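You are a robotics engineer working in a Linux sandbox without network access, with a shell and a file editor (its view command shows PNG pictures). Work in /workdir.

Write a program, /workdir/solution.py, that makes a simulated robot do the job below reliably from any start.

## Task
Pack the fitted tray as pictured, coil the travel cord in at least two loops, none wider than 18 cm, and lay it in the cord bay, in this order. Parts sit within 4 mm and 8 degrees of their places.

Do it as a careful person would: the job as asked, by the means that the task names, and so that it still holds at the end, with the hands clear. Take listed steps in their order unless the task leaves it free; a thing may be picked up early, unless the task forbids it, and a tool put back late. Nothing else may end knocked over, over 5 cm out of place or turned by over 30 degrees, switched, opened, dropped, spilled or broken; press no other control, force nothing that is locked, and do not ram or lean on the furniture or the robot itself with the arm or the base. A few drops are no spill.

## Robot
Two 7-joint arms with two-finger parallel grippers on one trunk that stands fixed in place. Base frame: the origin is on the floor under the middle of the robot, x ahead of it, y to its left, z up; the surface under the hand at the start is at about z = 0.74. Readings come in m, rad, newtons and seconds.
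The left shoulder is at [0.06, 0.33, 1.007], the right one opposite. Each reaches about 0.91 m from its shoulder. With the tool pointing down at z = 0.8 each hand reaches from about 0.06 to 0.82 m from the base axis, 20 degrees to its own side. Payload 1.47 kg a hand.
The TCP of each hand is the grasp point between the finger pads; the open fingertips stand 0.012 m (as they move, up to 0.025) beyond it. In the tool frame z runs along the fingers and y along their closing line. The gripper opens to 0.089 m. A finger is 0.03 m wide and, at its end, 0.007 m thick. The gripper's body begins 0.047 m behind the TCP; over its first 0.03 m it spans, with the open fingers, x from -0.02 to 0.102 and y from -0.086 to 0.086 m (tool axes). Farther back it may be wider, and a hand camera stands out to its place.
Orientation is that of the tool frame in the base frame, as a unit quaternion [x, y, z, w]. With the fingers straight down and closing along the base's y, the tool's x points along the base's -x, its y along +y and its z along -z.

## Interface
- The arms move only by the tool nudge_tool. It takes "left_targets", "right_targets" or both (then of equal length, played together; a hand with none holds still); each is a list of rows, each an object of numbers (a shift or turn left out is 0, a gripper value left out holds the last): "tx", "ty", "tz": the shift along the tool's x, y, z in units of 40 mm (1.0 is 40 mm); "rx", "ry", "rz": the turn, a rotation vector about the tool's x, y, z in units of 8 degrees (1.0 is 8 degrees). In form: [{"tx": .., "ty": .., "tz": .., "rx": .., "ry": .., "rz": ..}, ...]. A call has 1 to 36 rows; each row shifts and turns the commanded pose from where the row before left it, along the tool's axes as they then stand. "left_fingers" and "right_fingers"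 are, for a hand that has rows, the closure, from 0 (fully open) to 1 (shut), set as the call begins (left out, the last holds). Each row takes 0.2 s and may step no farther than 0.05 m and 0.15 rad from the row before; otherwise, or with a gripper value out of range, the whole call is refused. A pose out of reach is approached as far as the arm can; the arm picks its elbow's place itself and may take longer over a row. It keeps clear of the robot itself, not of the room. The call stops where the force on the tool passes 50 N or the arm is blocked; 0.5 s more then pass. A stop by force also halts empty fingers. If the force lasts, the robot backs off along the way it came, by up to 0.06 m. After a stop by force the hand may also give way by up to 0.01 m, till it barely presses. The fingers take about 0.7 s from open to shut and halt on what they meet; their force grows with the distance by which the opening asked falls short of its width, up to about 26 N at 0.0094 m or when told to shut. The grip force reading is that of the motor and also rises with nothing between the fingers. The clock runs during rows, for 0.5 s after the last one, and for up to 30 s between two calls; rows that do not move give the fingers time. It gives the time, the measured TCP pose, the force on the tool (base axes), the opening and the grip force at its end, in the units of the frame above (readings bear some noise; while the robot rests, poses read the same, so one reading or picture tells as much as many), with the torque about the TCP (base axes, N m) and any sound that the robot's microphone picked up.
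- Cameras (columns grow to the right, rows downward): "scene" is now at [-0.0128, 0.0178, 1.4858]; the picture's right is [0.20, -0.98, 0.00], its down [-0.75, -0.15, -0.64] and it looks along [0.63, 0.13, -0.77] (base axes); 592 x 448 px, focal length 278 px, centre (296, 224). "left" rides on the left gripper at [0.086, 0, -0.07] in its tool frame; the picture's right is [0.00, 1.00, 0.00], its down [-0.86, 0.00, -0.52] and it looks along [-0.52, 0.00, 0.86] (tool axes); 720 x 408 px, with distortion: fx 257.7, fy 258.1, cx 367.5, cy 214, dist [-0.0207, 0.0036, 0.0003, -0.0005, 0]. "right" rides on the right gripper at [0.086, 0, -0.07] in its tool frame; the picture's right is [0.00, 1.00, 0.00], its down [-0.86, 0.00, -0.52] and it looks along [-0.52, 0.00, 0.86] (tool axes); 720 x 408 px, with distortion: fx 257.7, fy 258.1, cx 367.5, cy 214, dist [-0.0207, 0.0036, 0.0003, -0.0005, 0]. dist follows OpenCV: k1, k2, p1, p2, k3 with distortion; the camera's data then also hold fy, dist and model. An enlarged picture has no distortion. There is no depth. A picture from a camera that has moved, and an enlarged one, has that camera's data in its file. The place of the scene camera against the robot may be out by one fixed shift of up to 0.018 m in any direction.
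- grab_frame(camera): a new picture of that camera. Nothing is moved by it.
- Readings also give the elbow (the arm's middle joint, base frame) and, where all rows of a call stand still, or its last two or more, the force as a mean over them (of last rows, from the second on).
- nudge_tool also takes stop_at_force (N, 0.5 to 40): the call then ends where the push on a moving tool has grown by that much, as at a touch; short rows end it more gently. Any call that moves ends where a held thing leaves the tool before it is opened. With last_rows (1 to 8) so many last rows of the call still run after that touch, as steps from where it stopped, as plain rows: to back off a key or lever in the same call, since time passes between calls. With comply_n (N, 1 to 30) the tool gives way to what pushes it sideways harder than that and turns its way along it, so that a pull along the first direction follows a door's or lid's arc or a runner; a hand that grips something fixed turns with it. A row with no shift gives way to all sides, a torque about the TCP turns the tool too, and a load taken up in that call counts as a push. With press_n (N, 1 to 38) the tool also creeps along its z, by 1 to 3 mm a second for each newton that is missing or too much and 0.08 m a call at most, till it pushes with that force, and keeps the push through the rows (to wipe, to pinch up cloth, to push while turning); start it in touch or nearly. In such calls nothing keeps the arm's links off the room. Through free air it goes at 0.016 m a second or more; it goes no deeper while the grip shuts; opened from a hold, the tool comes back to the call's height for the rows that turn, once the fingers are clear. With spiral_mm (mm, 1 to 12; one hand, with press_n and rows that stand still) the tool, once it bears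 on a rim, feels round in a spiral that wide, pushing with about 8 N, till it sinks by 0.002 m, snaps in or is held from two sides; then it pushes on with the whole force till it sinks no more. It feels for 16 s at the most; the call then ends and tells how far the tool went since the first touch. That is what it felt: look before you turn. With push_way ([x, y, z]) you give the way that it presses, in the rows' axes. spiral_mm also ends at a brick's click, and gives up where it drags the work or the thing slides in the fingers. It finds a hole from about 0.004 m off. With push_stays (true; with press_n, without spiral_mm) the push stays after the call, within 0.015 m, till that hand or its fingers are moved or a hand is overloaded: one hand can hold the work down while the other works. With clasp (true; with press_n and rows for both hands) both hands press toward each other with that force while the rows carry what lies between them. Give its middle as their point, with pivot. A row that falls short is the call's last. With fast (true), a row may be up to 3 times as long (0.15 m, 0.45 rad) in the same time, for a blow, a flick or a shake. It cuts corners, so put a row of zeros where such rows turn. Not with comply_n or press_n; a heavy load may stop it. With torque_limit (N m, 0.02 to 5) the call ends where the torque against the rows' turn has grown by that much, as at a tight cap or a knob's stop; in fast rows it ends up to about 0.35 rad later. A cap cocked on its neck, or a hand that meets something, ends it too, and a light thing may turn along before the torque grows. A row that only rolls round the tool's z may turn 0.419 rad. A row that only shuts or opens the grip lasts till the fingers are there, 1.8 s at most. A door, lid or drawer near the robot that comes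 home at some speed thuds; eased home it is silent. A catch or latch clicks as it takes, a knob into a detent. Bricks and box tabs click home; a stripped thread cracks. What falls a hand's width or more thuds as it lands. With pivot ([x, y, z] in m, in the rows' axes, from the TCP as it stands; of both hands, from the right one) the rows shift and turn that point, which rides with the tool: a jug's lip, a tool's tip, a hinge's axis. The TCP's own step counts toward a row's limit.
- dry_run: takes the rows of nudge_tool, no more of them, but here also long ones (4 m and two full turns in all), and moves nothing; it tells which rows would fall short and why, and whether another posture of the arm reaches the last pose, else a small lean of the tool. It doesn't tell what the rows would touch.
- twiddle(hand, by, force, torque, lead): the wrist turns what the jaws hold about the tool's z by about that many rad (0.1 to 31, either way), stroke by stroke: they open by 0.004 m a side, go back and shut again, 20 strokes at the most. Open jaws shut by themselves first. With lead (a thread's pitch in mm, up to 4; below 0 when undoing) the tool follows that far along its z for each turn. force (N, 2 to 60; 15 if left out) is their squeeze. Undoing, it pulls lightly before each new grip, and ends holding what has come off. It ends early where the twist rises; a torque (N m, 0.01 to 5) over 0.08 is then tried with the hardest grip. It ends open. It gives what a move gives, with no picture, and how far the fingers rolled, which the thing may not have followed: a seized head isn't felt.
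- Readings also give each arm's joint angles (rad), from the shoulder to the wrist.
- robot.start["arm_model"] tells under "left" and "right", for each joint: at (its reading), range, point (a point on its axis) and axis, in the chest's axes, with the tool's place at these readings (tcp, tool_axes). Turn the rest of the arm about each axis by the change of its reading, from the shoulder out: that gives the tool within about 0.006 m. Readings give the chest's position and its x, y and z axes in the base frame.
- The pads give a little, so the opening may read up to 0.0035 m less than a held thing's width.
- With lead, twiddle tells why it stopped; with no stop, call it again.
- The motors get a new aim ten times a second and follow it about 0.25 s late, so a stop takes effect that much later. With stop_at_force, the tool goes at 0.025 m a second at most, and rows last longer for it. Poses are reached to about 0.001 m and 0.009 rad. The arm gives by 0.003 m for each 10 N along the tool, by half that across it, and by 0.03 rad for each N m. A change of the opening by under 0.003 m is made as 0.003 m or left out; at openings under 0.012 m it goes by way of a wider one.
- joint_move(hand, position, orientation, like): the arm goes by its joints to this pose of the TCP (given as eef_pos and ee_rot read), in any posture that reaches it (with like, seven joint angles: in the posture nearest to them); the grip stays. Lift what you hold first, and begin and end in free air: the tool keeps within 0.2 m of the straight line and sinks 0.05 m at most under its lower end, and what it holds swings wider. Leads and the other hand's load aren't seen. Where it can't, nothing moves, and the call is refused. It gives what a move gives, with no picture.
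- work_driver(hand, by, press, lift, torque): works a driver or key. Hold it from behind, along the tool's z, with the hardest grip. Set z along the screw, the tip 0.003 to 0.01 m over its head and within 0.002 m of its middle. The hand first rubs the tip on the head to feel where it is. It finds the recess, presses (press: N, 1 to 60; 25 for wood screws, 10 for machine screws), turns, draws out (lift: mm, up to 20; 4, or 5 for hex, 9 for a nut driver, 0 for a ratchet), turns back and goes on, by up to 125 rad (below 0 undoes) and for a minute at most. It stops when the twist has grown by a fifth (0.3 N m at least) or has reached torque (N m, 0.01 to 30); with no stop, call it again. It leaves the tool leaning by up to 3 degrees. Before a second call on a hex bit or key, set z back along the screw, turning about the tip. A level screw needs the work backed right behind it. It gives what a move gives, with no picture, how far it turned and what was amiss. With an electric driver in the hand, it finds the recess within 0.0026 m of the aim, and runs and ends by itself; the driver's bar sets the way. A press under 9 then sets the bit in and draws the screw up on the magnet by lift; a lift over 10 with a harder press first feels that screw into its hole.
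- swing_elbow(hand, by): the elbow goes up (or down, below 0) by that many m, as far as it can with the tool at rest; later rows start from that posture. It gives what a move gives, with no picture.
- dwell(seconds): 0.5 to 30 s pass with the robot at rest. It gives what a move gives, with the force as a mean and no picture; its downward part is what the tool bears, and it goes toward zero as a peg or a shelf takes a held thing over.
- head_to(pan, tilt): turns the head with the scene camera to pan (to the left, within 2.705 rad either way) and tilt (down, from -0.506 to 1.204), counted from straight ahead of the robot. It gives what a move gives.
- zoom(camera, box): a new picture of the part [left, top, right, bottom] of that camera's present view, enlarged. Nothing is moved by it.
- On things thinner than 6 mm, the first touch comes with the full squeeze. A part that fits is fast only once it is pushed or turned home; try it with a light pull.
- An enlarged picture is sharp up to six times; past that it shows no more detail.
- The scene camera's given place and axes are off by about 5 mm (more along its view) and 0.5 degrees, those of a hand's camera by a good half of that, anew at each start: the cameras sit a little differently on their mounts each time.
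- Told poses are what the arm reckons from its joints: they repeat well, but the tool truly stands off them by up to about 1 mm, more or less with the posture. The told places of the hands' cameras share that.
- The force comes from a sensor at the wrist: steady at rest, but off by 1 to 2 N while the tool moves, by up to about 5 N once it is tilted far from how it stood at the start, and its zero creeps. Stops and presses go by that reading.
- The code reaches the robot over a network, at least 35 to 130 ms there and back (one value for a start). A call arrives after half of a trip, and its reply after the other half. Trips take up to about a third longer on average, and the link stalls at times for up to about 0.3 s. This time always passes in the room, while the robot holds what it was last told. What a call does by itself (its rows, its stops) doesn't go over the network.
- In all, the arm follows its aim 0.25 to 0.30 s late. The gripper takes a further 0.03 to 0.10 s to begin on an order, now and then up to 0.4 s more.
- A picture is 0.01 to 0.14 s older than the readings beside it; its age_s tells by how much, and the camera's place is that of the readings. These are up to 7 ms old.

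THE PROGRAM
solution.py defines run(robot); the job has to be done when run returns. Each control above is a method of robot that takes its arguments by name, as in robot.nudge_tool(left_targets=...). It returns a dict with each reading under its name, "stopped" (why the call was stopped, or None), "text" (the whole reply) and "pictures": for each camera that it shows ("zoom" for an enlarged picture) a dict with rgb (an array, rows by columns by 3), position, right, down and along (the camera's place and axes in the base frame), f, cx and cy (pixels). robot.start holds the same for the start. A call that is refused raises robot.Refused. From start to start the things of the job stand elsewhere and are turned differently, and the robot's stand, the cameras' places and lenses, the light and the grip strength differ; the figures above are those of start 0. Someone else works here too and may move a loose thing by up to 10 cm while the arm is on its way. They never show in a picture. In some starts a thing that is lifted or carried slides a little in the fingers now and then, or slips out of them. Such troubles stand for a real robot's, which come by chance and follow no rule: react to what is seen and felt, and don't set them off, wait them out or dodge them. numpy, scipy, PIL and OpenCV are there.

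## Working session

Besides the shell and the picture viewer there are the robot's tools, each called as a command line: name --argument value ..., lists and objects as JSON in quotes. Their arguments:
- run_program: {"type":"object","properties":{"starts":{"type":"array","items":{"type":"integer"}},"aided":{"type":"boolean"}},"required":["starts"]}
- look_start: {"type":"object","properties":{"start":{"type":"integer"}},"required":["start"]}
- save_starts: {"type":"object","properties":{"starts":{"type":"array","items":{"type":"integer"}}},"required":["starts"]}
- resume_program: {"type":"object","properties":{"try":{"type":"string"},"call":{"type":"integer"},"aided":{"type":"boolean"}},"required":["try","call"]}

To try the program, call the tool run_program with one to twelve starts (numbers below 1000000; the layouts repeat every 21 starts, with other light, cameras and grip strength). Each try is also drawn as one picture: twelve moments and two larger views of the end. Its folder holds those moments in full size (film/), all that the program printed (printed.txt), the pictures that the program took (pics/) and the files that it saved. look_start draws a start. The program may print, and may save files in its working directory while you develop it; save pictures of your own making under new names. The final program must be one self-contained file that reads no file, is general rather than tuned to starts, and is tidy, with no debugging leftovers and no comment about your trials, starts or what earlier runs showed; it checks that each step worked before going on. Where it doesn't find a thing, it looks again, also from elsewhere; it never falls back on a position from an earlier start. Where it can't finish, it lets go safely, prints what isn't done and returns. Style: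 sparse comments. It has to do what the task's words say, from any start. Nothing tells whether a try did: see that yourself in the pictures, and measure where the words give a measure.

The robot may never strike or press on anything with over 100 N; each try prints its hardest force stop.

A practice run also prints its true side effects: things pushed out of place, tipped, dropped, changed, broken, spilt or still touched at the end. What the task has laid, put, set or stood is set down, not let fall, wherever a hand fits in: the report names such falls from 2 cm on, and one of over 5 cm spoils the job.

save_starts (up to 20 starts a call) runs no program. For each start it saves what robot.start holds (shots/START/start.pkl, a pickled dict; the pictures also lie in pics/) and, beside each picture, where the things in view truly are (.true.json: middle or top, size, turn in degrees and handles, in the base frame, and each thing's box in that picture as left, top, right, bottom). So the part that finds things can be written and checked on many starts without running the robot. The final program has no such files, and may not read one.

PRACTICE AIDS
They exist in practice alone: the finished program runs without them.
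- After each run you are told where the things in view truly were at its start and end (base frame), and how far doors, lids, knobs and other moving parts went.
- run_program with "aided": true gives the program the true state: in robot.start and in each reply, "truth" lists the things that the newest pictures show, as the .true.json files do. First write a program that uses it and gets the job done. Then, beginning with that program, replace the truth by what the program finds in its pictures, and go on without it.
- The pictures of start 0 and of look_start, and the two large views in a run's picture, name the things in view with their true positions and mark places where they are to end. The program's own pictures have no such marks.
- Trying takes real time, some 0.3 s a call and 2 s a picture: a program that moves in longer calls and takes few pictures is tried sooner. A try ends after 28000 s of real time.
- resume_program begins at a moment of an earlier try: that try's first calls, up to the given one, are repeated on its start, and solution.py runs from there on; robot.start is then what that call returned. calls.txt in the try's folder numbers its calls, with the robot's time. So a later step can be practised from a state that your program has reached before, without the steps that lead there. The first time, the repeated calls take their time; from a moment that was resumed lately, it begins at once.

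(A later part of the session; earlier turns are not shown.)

```bash
cd /workdir && cat dev/src/50_room.py dev/src/55_move.py dev/src/57_look.py
```

```text
# ---------------------------------------------------------------- what stands in the way

CELL = 0.004
CORNER = vec(-0.3, -0.9)
CELLS = np.mgrid[0:400, 0:420, 0:1][..., 0].transpose(1, 2, 0) * CELL + [*CORNER, TABLE]
TALL = 2.0
TRAY_BLOCKS = [  # x from, x to, y from, y to and height in mm, in the tray's frame
    (-125, 125, -188, 188, 5), (-125, -121, -188, 188, 29), (121, 125, -188, 188, 29), (-125, 125, -188, -184, 29),
    (-125, 125, 184, 188, 29), (43, 47, -188, -8, 29), (-55, 47, -12, -8, 29), (-35, 55, 3, 93, 18),
    (62, 118, 9, 180, 18), (71, 99, -37, -17, 24), (63, 106, -177, -105, 24), (21, 38, 109, 171, 43),
    (-33, -17, 98, 180, 43), (-118, -112, 125, 155, 43), (-98, -53, 30, 54, 43)]


def stamp(heights, pieces):
    """Raise a height map to the tops of these convex pieces."""
    for piece in pieces:
        hull = cv2.convexHull(((piece[:, :2] - CORNER)[:, ::-1] / CELL * 8).round().astype(np.int32))
        layer = cv2.fillConvexPoly(np.zeros_like(heights), hull, float(piece[:, 2].max()), shift=3)
        np.maximum(heights, layer, out=heights)
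    return heights


def hand_points(gap):
    """Points on the fingers, and on the rest of the hand, in tool axes."""
    tip, half, across = tip_depth(gap), gap / 2, np.linspace(-0.014, 0.014, 5)
    fingers = np.r_[box_points(across, (half, half + 0.007), (tip, tip - 0.008, tip - 0.016)),
                    box_points(across, (half, half + 0.007, half + 0.014), np.arange(tip - 0.024, -0.035, -0.008))]
    body = np.concatenate([
        box_points((-0.018, 0, 0.018), np.linspace(0, 0.6 * half + 0.055, 5), (-0.047, -0.07)),
        box_points((0.04, 0.06, 0.08, 0.1), (0.01, 0.028), (-0.047, -0.07, -0.09)),
        (0.042 * yawed(np.linspace(0, np.pi, 7))[:, None, :, 0] - np.outer(np.arange(0.08, 0.2, 0.022), UP)).reshape(-1, 3)])
    return [np.r_[points, points * [1, -1, 1]] for points in (fingers, body)]


class Relief:
    """A height map that tells how far things stay above it."""

    def __init__(self, heights):
        self.maps = {0: heights}

    def at(self, points, radius=0):
        if radius not in self.maps:
            self.maps[radius] = cv2.dilate(self.maps[0], disc(radius / CELL))
        i = np.clip(((points[..., :2] - CORNER) / CELL).round().astype(int), 0, np.array(CELLS.shape[:2]) - 1)
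        return self.maps[radius][i[..., 0], i[..., 1]]

    def above(self, p, R, points, radius):
        points = p[..., None, :] + points @ np.swapaxes(R, -1, -2)
        return (points[..., 2] - self.at(points, radius)).min(-1)

    def hand(self, p, R, gap, radius):
        fingers, body = hand_points(gap)
        return np.minimum(self.above(p, R, fingers, radius), self.above(p, R, body, radius + 0.008) - 0.004)

    def arm(self, joints):
        elbow, wrist = joints[:, 3:4], np.concatenate([joints[:, 5:], (joints[:, 3:4] + joints[:, 5:6]) / 2], 1)
        return np.min([(points[..., 2] - self.at(points, r)).min(1) - r for points, r in ((elbow, 0.09), (wrist, 0.06))], 0)


class Room:
    """The tray, the parts, and a height map of everything else."""

    def __init__(self):
        self.tray, self.parts = None, {}
        self.seen = np.full(CELLS.shape[:2], TABLE, np.float32)
        self.walls = np.zeros(CELLS.shape[:2], bool)

    def carve(self, views, where):
        """Keep standing only what hides the bare table in all of these views."""
        bare = [cv2.GaussianBlur(coat(view, "table"), (0, 0), 0.7) for view in views]
        cells = np.argwhere(where & (CELLS[..., 0] > self.tray[0] - 0.36) & ~self.walls & ~self.on_tray(CELLS, 0.006))
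        for z in np.r_[np.arange(TABLE, 0.83, 0.005), np.arange(0.83, 1.0, 0.015), TALL]:
            points = CELLS[tuple(cells.T)] + (min(z, 1.0) - TABLE) * UP
            values = np.array([sample(image, view.project(points)) for view, image in zip(views, bare)])
            free = (values > 0.7).any(0)
            known = free | (np.isfinite(values).sum(0) >= 2) | (z > TABLE)
            self.seen[tuple(cells[known].T)] = z
            cells = cells[known & ~free]
            if not len(cells):
                break

    def on_tray(self, points, margin=0.0):
        return (np.abs(to_tray(self.tray, points)[..., :2]) < TRAY_HALF + margin).all(-1)

    def find_walls(self):
        x, y, _ = np.moveaxis(CELLS - [*self.tray[:2], 0], -1, 0)
        tall = self.seen == TALL
        left = (tall[np.abs(x[:, 0] - 0.1) < 0.15].mean(0) > 0.85) & (y[0] > 0.3)
        back = (tall[:, np.abs(y[0] + 0.35) < 0.12].mean(1) > 0.85) & (x[:, 0] > 0.2)
        self.walls = (left.cumsum() > 0) | (back.cumsum() > 0)[:, None]

    def forget(self, name):
        """Take a known part out of the height map; its own shape stands for it."""
        if name in self.parts:
            footprint = stamp(np.zeros_like(self.seen), placed(name, self.parts[name]))
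            self.seen[cv2.dilate(footprint, disc(8 if name == "dryer" else 3)) > 0] = TABLE

    def relief(self, without=None):
        heights = self.seen.copy()
        if self.tray is None:
            return Relief(heights)
        tall, run = heights == TALL, np.zeros_like(heights)
        for i in range(1, len(run)):
            run[i] = (run[i - 1] + CELL) * (heights[i] > TABLE + 0.05)
        behind = np.abs(CELLS[..., 1] - self.tray[1]) < 0.25
        leaning = TABLE + np.maximum(0.015 + 1.2 * run, 0.1 * ~behind)  # leaflets lean back
        heights[tall] = leaning[tall]
        heights[self.walls] = TALL
        stamp(heights, [from_tray(self.tray, box_points(b[:2], b[2:4], b[4:]) / 1000) + TABLE * UP for b in TRAY_BLOCKS])
        for name, T in self.parts.items():
            if name != without:
                stamp(heights, placed(name, T))
        return Relief(heights)


# ---------------------------------------------------------------- moving about

SAFE = 0.04


def outward(hand, p):
    return unit((p - hand.chain.shoulder) * [1, 1, 0])


class Bench:
    """Both arms in the room."""

    def __init__(self, robot):
        self.link, self.room = Link(robot), Room()
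        self.hands = self.left, self.right = Hand(self.link, "left"), Hand(self.link, "right")

    def aloft(self, hand, relief, p, R, extra, q=None):
        """A pose well clear of everything that is reached from this one in a straight line."""
        gap, up = hand.gap, max(0, SAFE + extra - relief.hand(p, R, hand.gap, 0.024))
        spots = np.array([p + min(up, 0.3) * UP - pull * outward(hand, p) for pull in (0, 0.02, 0.04, 0.07, 0.1, 0.15, 0.2)])
        angles, miss = hand.chain.inverse(spots, np.tile(R, (len(spots), 1, 1)), q)
        for spot, q in zip(spots[miss < 0.001], angles[miss < 0.001]):
            line = relief.hand(np.linspace(p, spot, 12), R, gap, 0.004)
            if line.min() >= min(line[0], 0.01) - 0.001 and relief.hand(spot, R, gap, 0.024) > SAFE - 0.005:
                return spot, q
        return None

    def travel(self, hand, p, R):
        """Take the empty hand to a pose, over everything in between."""
        if np.linalg.norm(hand.p - p) < 0.004 and np.linalg.norm(rotvec(hand.R.T @ R)) < 0.03:
            return
        relief, now = self.room.relief(), hand.read("joint angles")
        for extra in (0, 0.03, 0.07, 0.12, 0.2):
            start, goal = self.aloft(hand, relief, hand.p, hand.R, extra, now), self.aloft(hand, relief, p, R, extra)
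            if start is None or goal is None:
                continue
            tcp, tool, joints, _ = hand.chain.forward(np.linspace(start[1], goal[1], 20))
            if relief.hand(tcp, tool, hand.gap, 0.016).min() > SAFE - 0.015 and relief.arm(joints).min() > 0:
                if np.linalg.norm(start[0] - hand.p) > 0.002:
                    hand.move(start[0])
                hand.jump(goal[0], R, goal[1])
                if np.linalg.norm(goal[0] - p) > 0.002 and hand.move(p, R):
                    raise Trouble(f"the {hand.side} hand was held up on its way")
                return
        raise Trouble(f"there is no clear way for the {hand.side} hand")

    def park(self, hand):
        side = 0.28 if hand is self.left else -0.45
        self.travel(hand, vec(0.33, side, 1.08), aim())

    def go(self, hand, p, R):
        """Travel with the other arm out of the way."""
        self.park(self.left if hand is self.right else self.right)
        try:
            self.travel(hand, p, R)
        except Trouble as why:
            log("via park:", why)  #D
            self.park(hand)
            self.travel(hand, p, R)

    def glance(self, hand, eye, target, facing, size=None):
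        """A picture of the target from about there, or None if the hand cannot get there."""
        relief = self.room.relief()
        tries = [viewpoint(eye - pull * outward(hand, eye), target, np.radians(facing + more))
                 for pull in (0, 0.03, 0.06, 0.1, 0.15, 0.2) for more in (0, 30, -30)]
        p, R = map(np.array, zip(*tries))
        q, miss = hand.chain.inverse(p, R)
        fine = (miss < 0.001) & (relief.hand(p, R, hand.gap, 0.024) > SAFE) & (relief.arm(hand.chain.forward(q)[2]) > 0)
        for i in np.flatnonzero(fine)[:2]:
            try:
                self.go(hand, p[i], R[i])
                return hand.look() if size is None else hand.look(target, size)
            except Trouble as why:
                log("glance:", why)  #D
        return None

    def tour(self, hand, centre, stops, size=None):
        """Pictures from several stops: (eye, target) from the centre, and the heading faced."""
        centre = vec(centre[0], centre[1], TABLE)
        views = [self.glance(hand, centre + eye, centre + [*target, 0], facing, size) for eye, target, facing in stops]
        views = [view for view in views if view is not None]
        if not views:
            raise Trouble(f"the {hand.side} hand cannot get a view")
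        return views


# ---------------------------------------------------------------- surveying the table

ORDER = ["diffuser", "nozzle", "adapter", "spray", "cap", "brush", "dryer"]
LEFT_TRAY = [((-0.06, 0.05, 0.27), (-0.02, 0.02), -100), ((-0.06, -0.06, 0.27), (-0.02, -0.02), 70)]
LEFT_SIDE = [((-0.05, 0.2, 0.3), (0.05, 0.35), 30), ((0.1, 0.25, 0.3), (0.08, 0.35), 20)]
RIGHT_TRAY = [((-0.06, -0.05, 0.27), (-0.02, -0.02), 100), ((-0.1, -0.02, 0.3), (-0.05, -0.02), 0),
              ((-0.08, -0.12, 0.3), (-0.03, -0.1), -70)]
RIGHT_SIDE = [((-0.06, -0.25, 0.35), (-0.02, -0.33), -70), ((-0.18, -0.37, 0.33), (-0.16, -0.37), 0),
              ((0.14, -0.34, 0.33), (0.16, -0.34), 0), ((-0.02, -0.55, 0.35), (0.0, -0.42), 90)]
FRONT = [((-0.22, -0.1, 0.33), (-0.22, -0.05), 80), ((-0.25, 0.06, 0.33), (-0.22, 0.1), 80)]
ROUND = [((-0.08, 0.07, 0.24), (0, 0), -20), ((-0.08, -0.09, 0.24), (0, 0), 25)]
FOUND = 0.44


class Surveyor(Bench):
    """Knows where things are."""

    def survey(self):
        room = self.room
        self.park(self.right)
        for eye in ((0.55, 0.09, 1.17), (0.52, -0.02, 1.2), (0.45, 0.2, 1.2), (0.6, 0.12, 1.12)):
            first = self.glance(self.left, vec(*eye), vec(eye[0] + 0.03, eye[1], TABLE), 0)
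            tray = spot_tray(first) if first else None
            if tray is not None:
                break
        else:
            raise Trouble("the tray is nowhere to be seen")
        tray, _ = fit_tray([first], tray)
        left = [first] + self.tour(self.left, tray, LEFT_TRAY)
        beside = self.tour(self.left, tray, LEFT_SIDE)
        right = self.tour(self.right, tray, RIGHT_TRAY)
        loose = self.tour(self.right, tray, RIGHT_SIDE)
        views = left + beside + right + loose
        hands = [self.left] * len(left + beside) + [self.right] * len(right + loose)
        room.tray, share = fit_tray(views, tray, hands=hands)
        log("tray", room.tray, round(share, 2))  #D
        for hand in self.hands:
            own = [view for view, owner in zip(views, hands) if owner is hand]
            hand.tint = table_tint(own, room.tray)
            for view in own:
                view.tint = hand.tint
        room.carve(views, ~room.walls)
        room.find_walls()
        for name in ORDER:
            self.search(name, beside if name == "dryer" else loose)
            room.forget(name)

    def spots(self, views):
        """Where something might rest within these views."""
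        spots = box_points(np.arange(0.25, 1.05, 0.005), np.arange(-0.7, 0.6, 0.005), [TABLE])
        inside = [np.abs(view.project(spots) / view.rgb.shape[1::-1] - 0.5).max(1) < 0.48 for view in views]
        spots = spots[(np.sum(inside, 0) >= min(2, len(views))) & (Relief(self.room.walls * TALL).at(spots) == 0)]
        spots[self.room.on_tray(spots), 2] = FLOOR
        return spots

    def search(self, name, views):
        """Look for a part anywhere in these views."""
        spots = self.spots(views)
        for other, T in self.room.parts.items():
            if other != name:
                spots = spots[np.linalg.norm(spots[:, :2] - T[:2, 3], axis=1) > 0.02]
        T, score = find(name, views, spots) if len(spots) else (None, 0)
        log("search", name, None if T is None else T[:3, 3], round(score, 2))  #D
        self.room.parts.pop(name, None)
        if score > FOUND:
            self.room.parts[name] = T
        return score > FOUND

    def others(self, name):
        return [piece for other, T in self.room.parts.items() if other != name for piece in placed(other, T)]

    def confirm(self, name, views, enough=0.35):
        """Fit a part anew near where it was last seen."""
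        if name not in self.room.parts:
            return False
        T = self.room.parts[name]
        spread = vec(0.004, 0.004, 0, 0, 0, 0.1 * (name in PERIODS))
        above = RING_TOP if np.linalg.norm((T - self.place(name))[:2, 3]) < 0.01 else 0
        starts = [frame(shift, np.eye(3)) @ T for shift in np.r_[[vec(0, 0, 0)], box_points((-0.003, 0.003), (-0.003, 0.003), [0])]]
        fit, score = best_fit(name, starts, views, spread, (4, 2.5, 1.5, 1.5), above=above)
        log("confirm", name, (fit - T)[:3, 3] * 1000, round(np.degrees(rotvec(fit[:3, :3] @ T[:3, :3].T)[2]), 1), round(score, 2))  #D
        if score > enough:
            self.room.parts[name] = fit
        return score > enough

    def place(self, name):
        """The pose in which a part belongs."""
        x, y, z, yaw = PLACES[name]
        T = frame(from_tray(self.room.tray, vec(x, y, TABLE + z)), yawed(self.room.tray[2] + np.radians(yaw)))
        if name == "cap" and "spray" in self.room.parts:
            T[:2, 3] = self.room.parts["spray"][:2, 3]
        return T

    def refit_tray(self, views, hidden):
        tray, share = fit_tray(views, self.room.tray, hidden, reaches=(3.9, 3, 2, 1.5))
        log("refit tray", (tray - self.room.tray) * 1000, round(share, 2))  #D
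        if share > 0.55:
            self.room.tray = tray

    def beside_tray(self, points):
        return to_tray(self.room.tray, points)[..., 1] < -TRAY_HALF[1]

    def review_loose(self):
        """Look again at everything to the right of the tray."""
        room = self.room
        views = self.tour(self.right, room.tray, RIGHT_SIDE)
        room.carve(views, self.beside_tray(CELLS))
        for name in [name for name, T in room.parts.items() if self.beside_tray(T[:3, 3])]:
            if self.confirm(name, views, FOUND) or self.search(name, views):
                room.forget(name)

    def locate(self, name):
        """The present pose of a part, from new pictures."""
        room = self.room
        if name in room.parts and self.beside_tray(room.parts[name][:3, 3]):
            self.review_loose()
        elif name in room.parts:
            middle = moved(room.parts[name], np.concatenate(SHAPES[name]).mean(0))
            on_tray = room.on_tray(middle)
            hand = self.left if middle[1] > room.tray[1] else self.right
            views = self.tour(hand, middle, ROUND, 0.25) if on_tray or middle[1] < room.tray[1] + 0.2 else self.tour(hand, room.tray, LEFT_SIDE)
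            if on_tray:
                self.refit_tray(views, self.others(None))
            if not self.confirm(name, views):
                self.search(name, views)
        for hand, stops in ((self.right, RIGHT_TRAY), (self.right, RIGHT_SIDE), (self.left, LEFT_SIDE), (self.right, FRONT)):
            if name not in room.parts and self.search(name, self.tour(hand, room.tray, stops)):
                room.forget(name)
        if name not in room.parts:
            raise Trouble(f"the {name} is nowhere to be seen")
        return room.parts[name]
```

```bash
cd /workdir && cat dev/src/58_pack.py dev/src/60_trace.py dev/shim.py dev/mk.sh dev/e_pack.py
```

```text
# ---------------------------------------------------------------- packing

PLACES = {  # x, y, height and yaw in the tray's frame
    "diffuser": (0.010, 0.048, 0.005, 0), "nozzle": (0.090, 0.150, 0.005, 90), "adapter": (0.090, 0.085, 0.005, 90),
    "spray": (0.090, 0.028, 0.005, 0), "cap": (0.090, 0.028, 0.0543, 0), "brush": (0.085, -0.0965, 0.005, -90),
    "dryer": (-0.111, 0.140, 0.041, 0)}
BAY = vec(-0.039, -0.098, FLOOR)
BAY_HALF = vec(0.080, 0.084)
HOVER = 0.06
DRYER_DETOUR = vec((-0.125, 0.27, 0.81), (-0.245, 0.19, 0.81), (-0.245, -0.06, 0.81))  # draws its cord off the tray
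OPENING = 0.013
ANY = range(0, 360, 12)
HOLDS = {  # headings of the hand on the upright part, the width gripped, and how low the fingers go
    "diffuser": [(ANY, 0.051, 0.037)],
    "nozzle": [((90, 270), 0.056, 0.028)],
    "adapter": [((0, 180), 0.032, 0.027), ((90, 270), 0.038, 0.027)],
    "spray": [(ANY, 0.028, 0.022)],
    "cap": [(ANY, 0.028, 0.004)],
}
ROUGH_HOLDS = {"nozzle": [(ANY, 0.056, 0.003)], "adapter": [(ANY, 0.048, 0.012)]}  # good enough to fetch it
Plan = collections.namedtuple("Plan", "cost hand grip width goal twist")


def grips(name, rough):
    """Tool poses in the part's own frame, the widths gripped and what each costs."""
    def grip(pad, R, width, depth, cost):
        return frame(pad - R[:, 2] * (tip_depth(width) - depth), R), width, cost

    def across(pad, yaws, rolls, width, depth):
        return [grip(pad, aim(yaw, pitch) @ turn([roll, 0, 0]), width, depth - 0.011 * abs(roll), 2 * abs(roll) + abs(pitch))
                for yaw in yaws for pitch in np.radians([-12, 0, 12]) for roll in np.radians(rolls)]

    def upright(holds, extra):
        return [grip(UP * (low + 0.009 * np.cos(pitch) + 0.015 * abs(np.sin(pitch))) - short * yawed(yaw)[:, 0],
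                     aim(yaw, pitch), width, 0.009, extra + 2 * pitch ** 2 + 200 * short)
                for yaws, width, low in holds for yaw in np.radians(yaws) for pitch in np.radians([-15, -8, *range(0, 61, 6)])
                for short in ((0, 0.005) if pitch > 0.7 else (0,))]

    if name == "dryer":
        ways = across(vec(0.054, 0, 0) + 0.058 * HANDLE_WAY, [heading(HANDLE_WAY)], range(-16, 17, 4), 0.0357, 0.011)
    elif name == "brush":
        ways = across(vec(-0.015, 0, 0.0155), (0, np.pi), range(-36, 37, 4), 0.016, 0.009)
    else:
        ways = upright(HOLDS[name], 0) + upright(ROUGH_HOLDS.get(name, []) if rough else [], 0.7)
    return [np.array(column) for column in zip(*ways)]


def effort(hand, relief, poses, gaps):
    """The cost of working at these tool poses (infinite if out of reach or too tight), and the turn of the wrist."""
    cost, wound = np.full(len(poses), np.inf), np.zeros(len(poses))
    for gap in np.unique(gaps):
        i = np.flatnonzero((gaps == gap) & (poses[:, 2, 2] < -0.3) & hand.chain.near_enough(poses[:, :3, 3], poses[:, :3, :3]))
        i = i[relief.hand(poses[i, :3, 3], poses[i, :3, :3], gap, 0.004) > 0.0012]
        if not len(i):
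            continue
        p, R = poses[i, :3, 3], poses[i, :3, :3]
        tight = sum(relief.hand(p - 0.015 * R[:, :, 2], R, gap, r) < 0.002 for r in (0.008, 0.016, 0.028))
        q, miss = hand.chain.inverse(p + 0.002 * outward(hand, p), R)
        miss += hand.chain.inverse(p + HOVER * UP, R, q, 16)[1]
        stretch = np.minimum(hand.chain.inverse(p + 0.02 * outward(hand, p), R, q, 16)[1], 0.02)
        fine = (miss < 0.001) & (np.abs(q[:, 6]) < 2.75) & (relief.arm(hand.chain.forward(q)[2]) > 0)
        cost[i] = np.where(fine, 0.3 * tight + 80 * stretch + 0.02 * q[:, 6] ** 2 + 0.3 * q[:, 4] ** 2, np.inf)
        wound[i] = np.sign(hand.chain.axes[0, 2]) * (q[:, 0] + q[:, 2] - q[:, 6])
    return cost, wound


class Packer(Surveyor):
    """Picks the parts up and sets them down."""

    cord_trails = True

    def plans(self, name, T, goal, twists, rough=False):
        """Ways to take a part from T to the goal, turned there by one of the twists; the best first."""
        relief, (G, widths, costs) = self.room.relief(name), grips(name, rough)
        found = []
        for hand in self.hands:
            take, before = effort(hand, relief, T @ G, widths + OPENING)
            best = np.argsort(take + costs)[:min(np.isfinite(take).sum(), 60)]
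            for twist in twists if len(best) else ():
                end = goal @ frame(0, yawed(twist))
                leave, after = effort(hand, relief, end @ G[best], widths[best] + 0.008)
                spin = rotvec(end[:3, :3] @ T[:3, :3].T)[2]
                spin = after - before[best] + wrap(spin - after + before[best])
                total = take[best] + costs[best] + leave + 0.1 * spin ** 2
                found += [Plan(c, hand, G[i], widths[i], end, s) for c, i, s in zip(total, best, spin) if np.isfinite(c)]
        return sorted(found, key=lambda plan: plan.cost)

    def route(self, name, plan, start, end):
        """Tool poses that carry the part as low as may be between two tool poses, or None."""
        relief, hand, a, b = self.room.relief(name), plan.hand, start[:3, 3], end[:3, 3]
        load = moved(np.linalg.inv(plan.grip), np.concatenate(SHAPES[name])[::2])
        spin = plan.twist + wrap(rotvec(end[:3, :3] @ start[:3, :3].T)[2] - plan.twist)
        tilt = rotvec(yawed(-spin) @ end[:3, :3] @ start[:3, :3].T)
        lines = [[a, a + at * (b - a) + bow * unit(np.cross(UP, b - a)), b]
                 for bow in (0, 0.04, -0.04, 0.08, -0.08, 0.13, -0.13) for at in (0.3, 0.5, 0.7)]
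        if name == "dryer" and self.cord_trails:
            lines = [[a, *from_tray(self.room.tray, DRYER_DETOUR), b]]
        ways = []
        for line in lines:
            p = resample(np.array(line), 0.015)
            u = np.linspace(0, 1, len(p))
            R = yawed(spin * u) @ turn(np.outer(np.minimum(3 * u, 1), tilt)) @ start[:3, :3]
            need = 0.012 - np.minimum(relief.above(p, R, load, 0.012), relief.hand(p, R, plan.width, 0.012))
            lift = maximum_filter1d(need.clip(0.015), 5)
            ways.append((lift.mean() + lift.max() + 0.003 * len(p), p + np.outer(lift, UP), R))
        for _, p, R in sorted(ways, key=lambda way: way[0])[:8]:
            q, miss = hand.chain.inverse(p, R)
            if p[:, 2].max() < 1.0 and miss.max() < 0.001 and relief.arm(hand.chain.forward(q)[2]).min() > 0:
                return list(zip(p, R))
        return None

    def workable(self, name, T, plans):
        return next((plan for plan in plans[:12] if self.route(name, plan, T @ plan.grip, plan.goal @ plan.grip)), None)

    def plan(self, name, T):
        """How to bring a part to its place, or else to the cord bay for a better grip."""
        place = self.place(name)
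        twists = np.arange(0, 2 * np.pi, PERIODS.get(name, np.pi / 12))
        plan = self.workable(name, T, self.plans(name, T, place, twists))
        staged = np.linalg.norm(to_tray(self.room.tray, T[:3, 3]) - BAY) < 0.02
        if plan and (plan.cost < 1.5 or staged or name == "dryer"):
            return plan
        options = [plan] if plan else []
        for yaw in np.arange(0, PERIODS.get(name, 0.1), np.pi / 6):
            stop = frame(from_tray(self.room.tray, BAY), yawed(yaw))
            onward = self.plans(name, stop, place, twists)
            if onward:
                options += [way._replace(cost=way.cost + 0.5 * onward[0].cost) for way in self.plans(name, T, stop, twists, True)]
        plan = self.workable(name, T, sorted(options, key=lambda way: way.cost))
        if not plan:
            raise Trouble(f"the {name} cannot be reached")
        return plan

    def seated(self, name):
        T, place = self.room.parts[name], self.place(name)
        middle = np.concatenate(SHAPES[name]).mean(0)
        off = moved(T, middle) - moved(place, middle)
        twist = wrap(rotvec(T[:3, :3] @ place[:3, :3].T)[2], PERIODS[name]) if name in PERIODS else 0
        log("seated?", name, off * 1000, round(np.degrees(twist), 1))  #D
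        return np.linalg.norm(off) < 0.0033 and abs(twist) < np.radians(5.5)

    def pick(self, name, plan):
        """Close the hand on the part; gives the part's pose in the tool's axes."""
        hand, parts = plan.hand, self.room.parts
        tool, before = parts[name] @ plan.grip, parts[name]
        self.go(hand, tool[:3, 3] + HOVER * UP, tool[:3, :3])
        hand.fingers(plan.width + OPENING)
        middle = moved(parts[name], np.concatenate(SHAPES[name]).mean(0))
        if not self.confirm(name, [hand.look(middle, 0.2)]) or np.abs(parts[name] - before)[:3, 3].max() > 0.006:
            raise Trouble(f"the {name} has been moved")
        tool = parts[name] @ plan.grip
        p, R = tool[:3, 3], tool[:3, :3]
        near = p - 0.015 * R[:, 2]
        hand.move(vec(*near[:2], hand.p[2]), R)
        if hand.follow([(near, R), (p, R)], stop_at_force=6):
            hand.move(hand.p + HOVER * UP)
            raise Trouble(f"the fingers met something beside the {name}")
        hand.fingers(0)
        log("gripped", name, hand.side, round(hand.gap, 4), plan.width, (hand.p - p) * 1000, hand.read("gripper_force"))  #D
        if not 0.62 * plan.width < hand.gap < plan.width + 0.004:
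            self.release(hand, plan.width + OPENING)
            raise Trouble(f"the grip on the {name} is wrong")
        held = np.linalg.solve(frame(hand.p, hand.R), parts[name])
        held[1, 3] = np.linalg.inv(plan.grip)[1, 3]
        return held

    def release(self, hand, gap):
        hand.fingers(gap)
        back = hand.p - 0.015 * hand.R[:, 2]
        hand.follow([(back, hand.R), (back + (HOVER - 0.015) * UP, hand.R)])

    def in_hand(self, name, hand, held):
        """The held part's pose in the tool's axes as the camera sees it, and the score."""
        tool = frame(hand.p, hand.R)
        view = hand.look(moved(tool @ held, np.concatenate(SHAPES[name]).mean(0)), 0.16)
        T, score = best_fit(name, [tool @ held], [view], vec(0.004, 0.001, 0.004, 0, 0.1, 0), (5, 3, 2, 1.5, 1.5), about=tool)
        return np.linalg.solve(tool, T), score, view

    def transfer(self, name, plan):
        hand = plan.hand
        held = self.pick(name, plan)
        first, score, _ = self.in_hand(name, hand, held)
        log("first", (first - held)[:3, 3] * 1000, np.degrees(rotvec(first[:3, :3] @ held[:3, :3].T)), round(score, 2))  #D
        tool = plan.goal @ np.linalg.inv(held)
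        route = self.route(name, plan, frame(hand.p, hand.R), tool)
        if route is None:
            self.release(hand, plan.width + OPENING)
            raise Trouble(f"there is no way for the {name}")
        del self.room.parts[name]
        stop = hand.follow(route[:1] + route[1::2] + route[-1:])
        log("carried", stop, "lift", round(max(p[2] for p, _ in route) - tool[2, 3], 3), round(hand.gap, 4), hand.read("wrist_force"))  #D
        second, score, view = self.in_hand(name, hand, first)
        log("second", (second - first)[:3, 3] * 1000, np.degrees(rotvec(second[:3, :3] @ first[:3, :3].T)), round(score, 2))  #D
        p, R = tool[:3, 3], tool[:3, :3]
        hand.move(p + 0.018 * UP, R, stop_at_force=5)
        stop = hand.move(p - 0.0015 * UP, R, step=0.002, stop_at_force=4)
        log("down", stop, (hand.p - p) * 1000, hand.read("wrist_force"))  #D
        if name == "cap" and plan.goal[2, 3] > RIM:  #D
            for f in (8, 15, 24):  #D
                r = self.link.call("nudge_tool", **{hand.side + "_targets": hand.rows([(hand.p - 0.006 * UP, R)], 0.001)}, stop_at_force=f); log("push", f, (hand.p - p) * 1000, hand.read("wrist_force"), r["text"][-200:] if "click" in r["text"] else "")  #D
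        self.cord_trails &= name != "dryer"
        self.room.parts[name] = plan.goal
        self.release(hand, plan.width + 0.008)

    def pack(self, name):
        for _ in range(4):
            try:
                T = self.locate(name)
                if self.seated(name):
                    return
                plan = self.plan(name, T)
                log("plan", name, plan.hand.side, round(plan.cost, 2), "tilt", round(np.degrees(np.arccos(-(T @ plan.grip)[2, 2]))), "spin", round(np.degrees(plan.twist)), plan.goal[:3, 3])  #D
                self.transfer(name, plan)
            except Trouble as trouble:
                print(trouble)
        raise Trouble(f"the {name} is not in its place")


# ---------------------------------------------------------------- tracing the cord

CORD_LENGTH = 1.10
CORD_STEP = 0.01


def cord_evidence(view):
    """Per pixel: 1 on thin black lines, about a half where it cannot be told, else 0."""
    grey = view.rgb.mean(2)
    width = view.f * 0.005 / max(view.p[2] - FLOOR, 0.1)
    ground = cv2.morphologyEx(grey, cv2.MORPH_CLOSE, disc(2.2 * width))
    level = np.median(grey)
    black = np.clip((0.72 - grey / level) / 0.36, 0, 1)
    thin = np.clip((0.85 - grey / (ground + 1)) / 0.45, 0, 1)
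    evidence = black * np.maximum(thin, 0.45)
    evidence[view.gripper()] = 0.45
    return cv2.GaussianBlur(evidence.astype(np.float32), (0, 0), 0.25 * width)


def trace_cord(views, root, way, tray, beam=250):
    """The cord's middle line from its root on, by a beam search over all views; with its support."""
    maps = [cord_evidence(view) for view in views]
    widths = [view.f * 0.0035 / (view.p[2] - FLOOR) for view in views]
    bends = np.array(list(itertools.product(np.arange(-4, 5) * 0.09, np.arange(-2, 3) * 0.11)))
    shifts = np.array(list(itertools.product(*[np.arange(-3, 4) * 0.002] * 3)))
    paths = (root + shifts)[:, None]
    angles = np.tile([heading(way), np.arcsin(way[2])], (len(paths), 1))
    last, cost, support = np.zeros((len(paths), 2)), 2e4 * (shifts ** 2).sum(1), np.zeros((len(paths), 0))
    for _ in range(int(round(CORD_LENGTH / CORD_STEP))):
        a = angles[:, None] + bends
        step = CORD_STEP * np.stack([np.cos(a[..., 0]) * np.cos(a[..., 1]),
                                     np.sin(a[..., 0]) * np.cos(a[..., 1]), np.sin(a[..., 1])], -1)
        ends = paths[:, -1, None] + step
        seen = np.array([sample(m, v.project(np.stack([ends, ends - step / 2])), 0.45).mean(0)
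                         for m, v in zip(maps, views)])
        lowest = np.where((np.abs(ends - tray)[..., :2] < [0.125, 0.188]).all(-1), FLOOR, TABLE)
        height = ends[..., 2] - lowest - 0.0025
        prior = (cost[:, None] + 2.0 * (bends ** 2).sum(1) + 2.0 * ((bends - last[:, None]) ** 2).sum(-1)
                 + 0.5 * np.abs(height) + 150 * np.maximum(-0.002 - height, 0))
        picks = np.argsort((prior + 2 * (1 - seen.mean(0))).ravel())[:8 * beam]
        cells = np.c_[ends.reshape(-1, 3)[picks] / [0.002, 0.002, 0.003], a.reshape(-1, 2)[picks] / 0.15]
        picks = picks[np.sort(np.unique(cells.round() @ 1009.0 ** np.arange(5), return_index=True)[1])]
        i, j = np.unravel_index(picks[:3 * beam], prior.shape)
        seen = seen[:, i, j]
        if paths.shape[1] > 12:
            for k, view in enumerate(views):  # pixels that the path already explains count less
                old, new = view.project(paths[:, :-10]), view.project(ends[i, j])[:, None]
                n = np.arange(len(i))
                near = np.clip(((old[i] - new) ** 2).sum(-1).argmin(1), 1, old.shape[1] - 2)
                along, off = unit(old[i, near + 1] - old[i, near - 1]), new[:, 0] - old[i, near]
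                off -= along * np.clip((off * along).sum(1), -2 * widths[k], 2 * widths[k])[:, None]
                seen[k, n] *= np.clip(np.linalg.norm(off, axis=1) / widths[k], 0.5, 1)
        total = prior[i, j] + 2 * (1 - seen.mean(0))
        keep = np.argsort(total)[:beam]
        i, j, cost = i[keep], j[keep], total[keep]
        paths, angles, last = np.concatenate([paths[i], ends[i, j, None]], 1), a[i, j], bends[j]
        support = np.c_[support[i], seen.mean(0)[keep]]
    return paths[0], support[0]


import pickle
def shim(robot):
    if 'arm_model' not in robot.start:
        r = robot.dwell(seconds=0.5); robot.start.update({k: v for k, v in r.items() if k != 'pictures'})
        robot.start['chest position'] = [0, 0, 0]; robot.start['chest axes'] = np.eye(3); robot.start['arm_model'] = {}
        for h, g in (('left', 1), ('right', -1)):
            y = .33 * g
            robot.start['arm_model'][h] = dict(at=[0] * 7, range=[[-3.05433, 3.05433], [-2.02458, 2.05949], [-3.05433, 3.05433], [-0.05236, 3.15905], [-3.05433, 3.05433], [-1.65806, 3.10669], [-3.05433, 3.05433]],
                 point=[[.06, y, 1.007], [.06, y, 1.007], [.06, y, 1.3], [.1125, y, 1.3], [.035, y, 1.6425], [.035, y, 1.6425], [-.041, y, 1.7395]],
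                 axis=[[0, 0, -g], [0, 1., 0]] * 3 + [[0, 0, -g]], tcp=[-.041, y, 1.8893], tool_axes=np.diag([-1., -1, 1]))
SAVED = []; TAG = ['']
_init = View.__init__
def _keep(self, picture, tcp, gap, mount, tint=None):
    _init(self, picture, tcp, gap, mount, tint); self.n = len(SAVED)
    SAVED.append(dict(picture, tcp=tcp, gap=gap, mount=np.array(mount), tint=tint, tag=TAG[0]))
View.__init__ = _keep
def dump(): pickle.dump(SAVED, open('pics.pkl', 'wb'))
CAL0 = {'left': np.array([-2.0, 0.8, -8.1, 0.7, -0.3, 2.3]) / 1000, 'right': np.array([-3.2, -0.4, 3.5, -0.3, -0.9, -4.3]) / 1000}
np.set_printoptions(precision=4, suppress=True, linewidth=200)
def log(*a): print(*[np.round(x, 4 if np.abs(x).max() < 1.0 else 1) if isinstance(x, np.ndarray) and x.size else x[:18] + '..' + x[30:75] if isinstance(x, str) and x.startswith('stopped') else x for x in a], f'#{len(SAVED)}', file=open('log.txt', 'a'), flush=True)
#!/bin/sh
cd /workdir; cat dev/src/*.py dev/shim.py "$@" > solution.py; python3 -m py_compile solution.py
_like = likeness
import json
def run(robot):
    global likeness
    shim(robot); b = Packer(robot)
    likeness = lambda name, T, views: 0.8 if b.room.on_tray(T[:3, 3]) and name != 'x' else _like(name, T, views)
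    try:
        b.survey()
        for name in ORDER: b.pack(name)
        TAG[0] = 'END'; b.tour(b.right, b.room.tray, RIGHT_TRAY); b.tour(b.left, b.room.tray, LEFT_TRAY); b.tour(b.right, b.room.tray, FRONT)
        b.park(b.left); b.park(b.right)
    except Trouble as t: print('gave up:', t)
    finally: dump(); pickle.dump((b.room.tray, b.room.parts), open('room.pkl', 'wb'))
```

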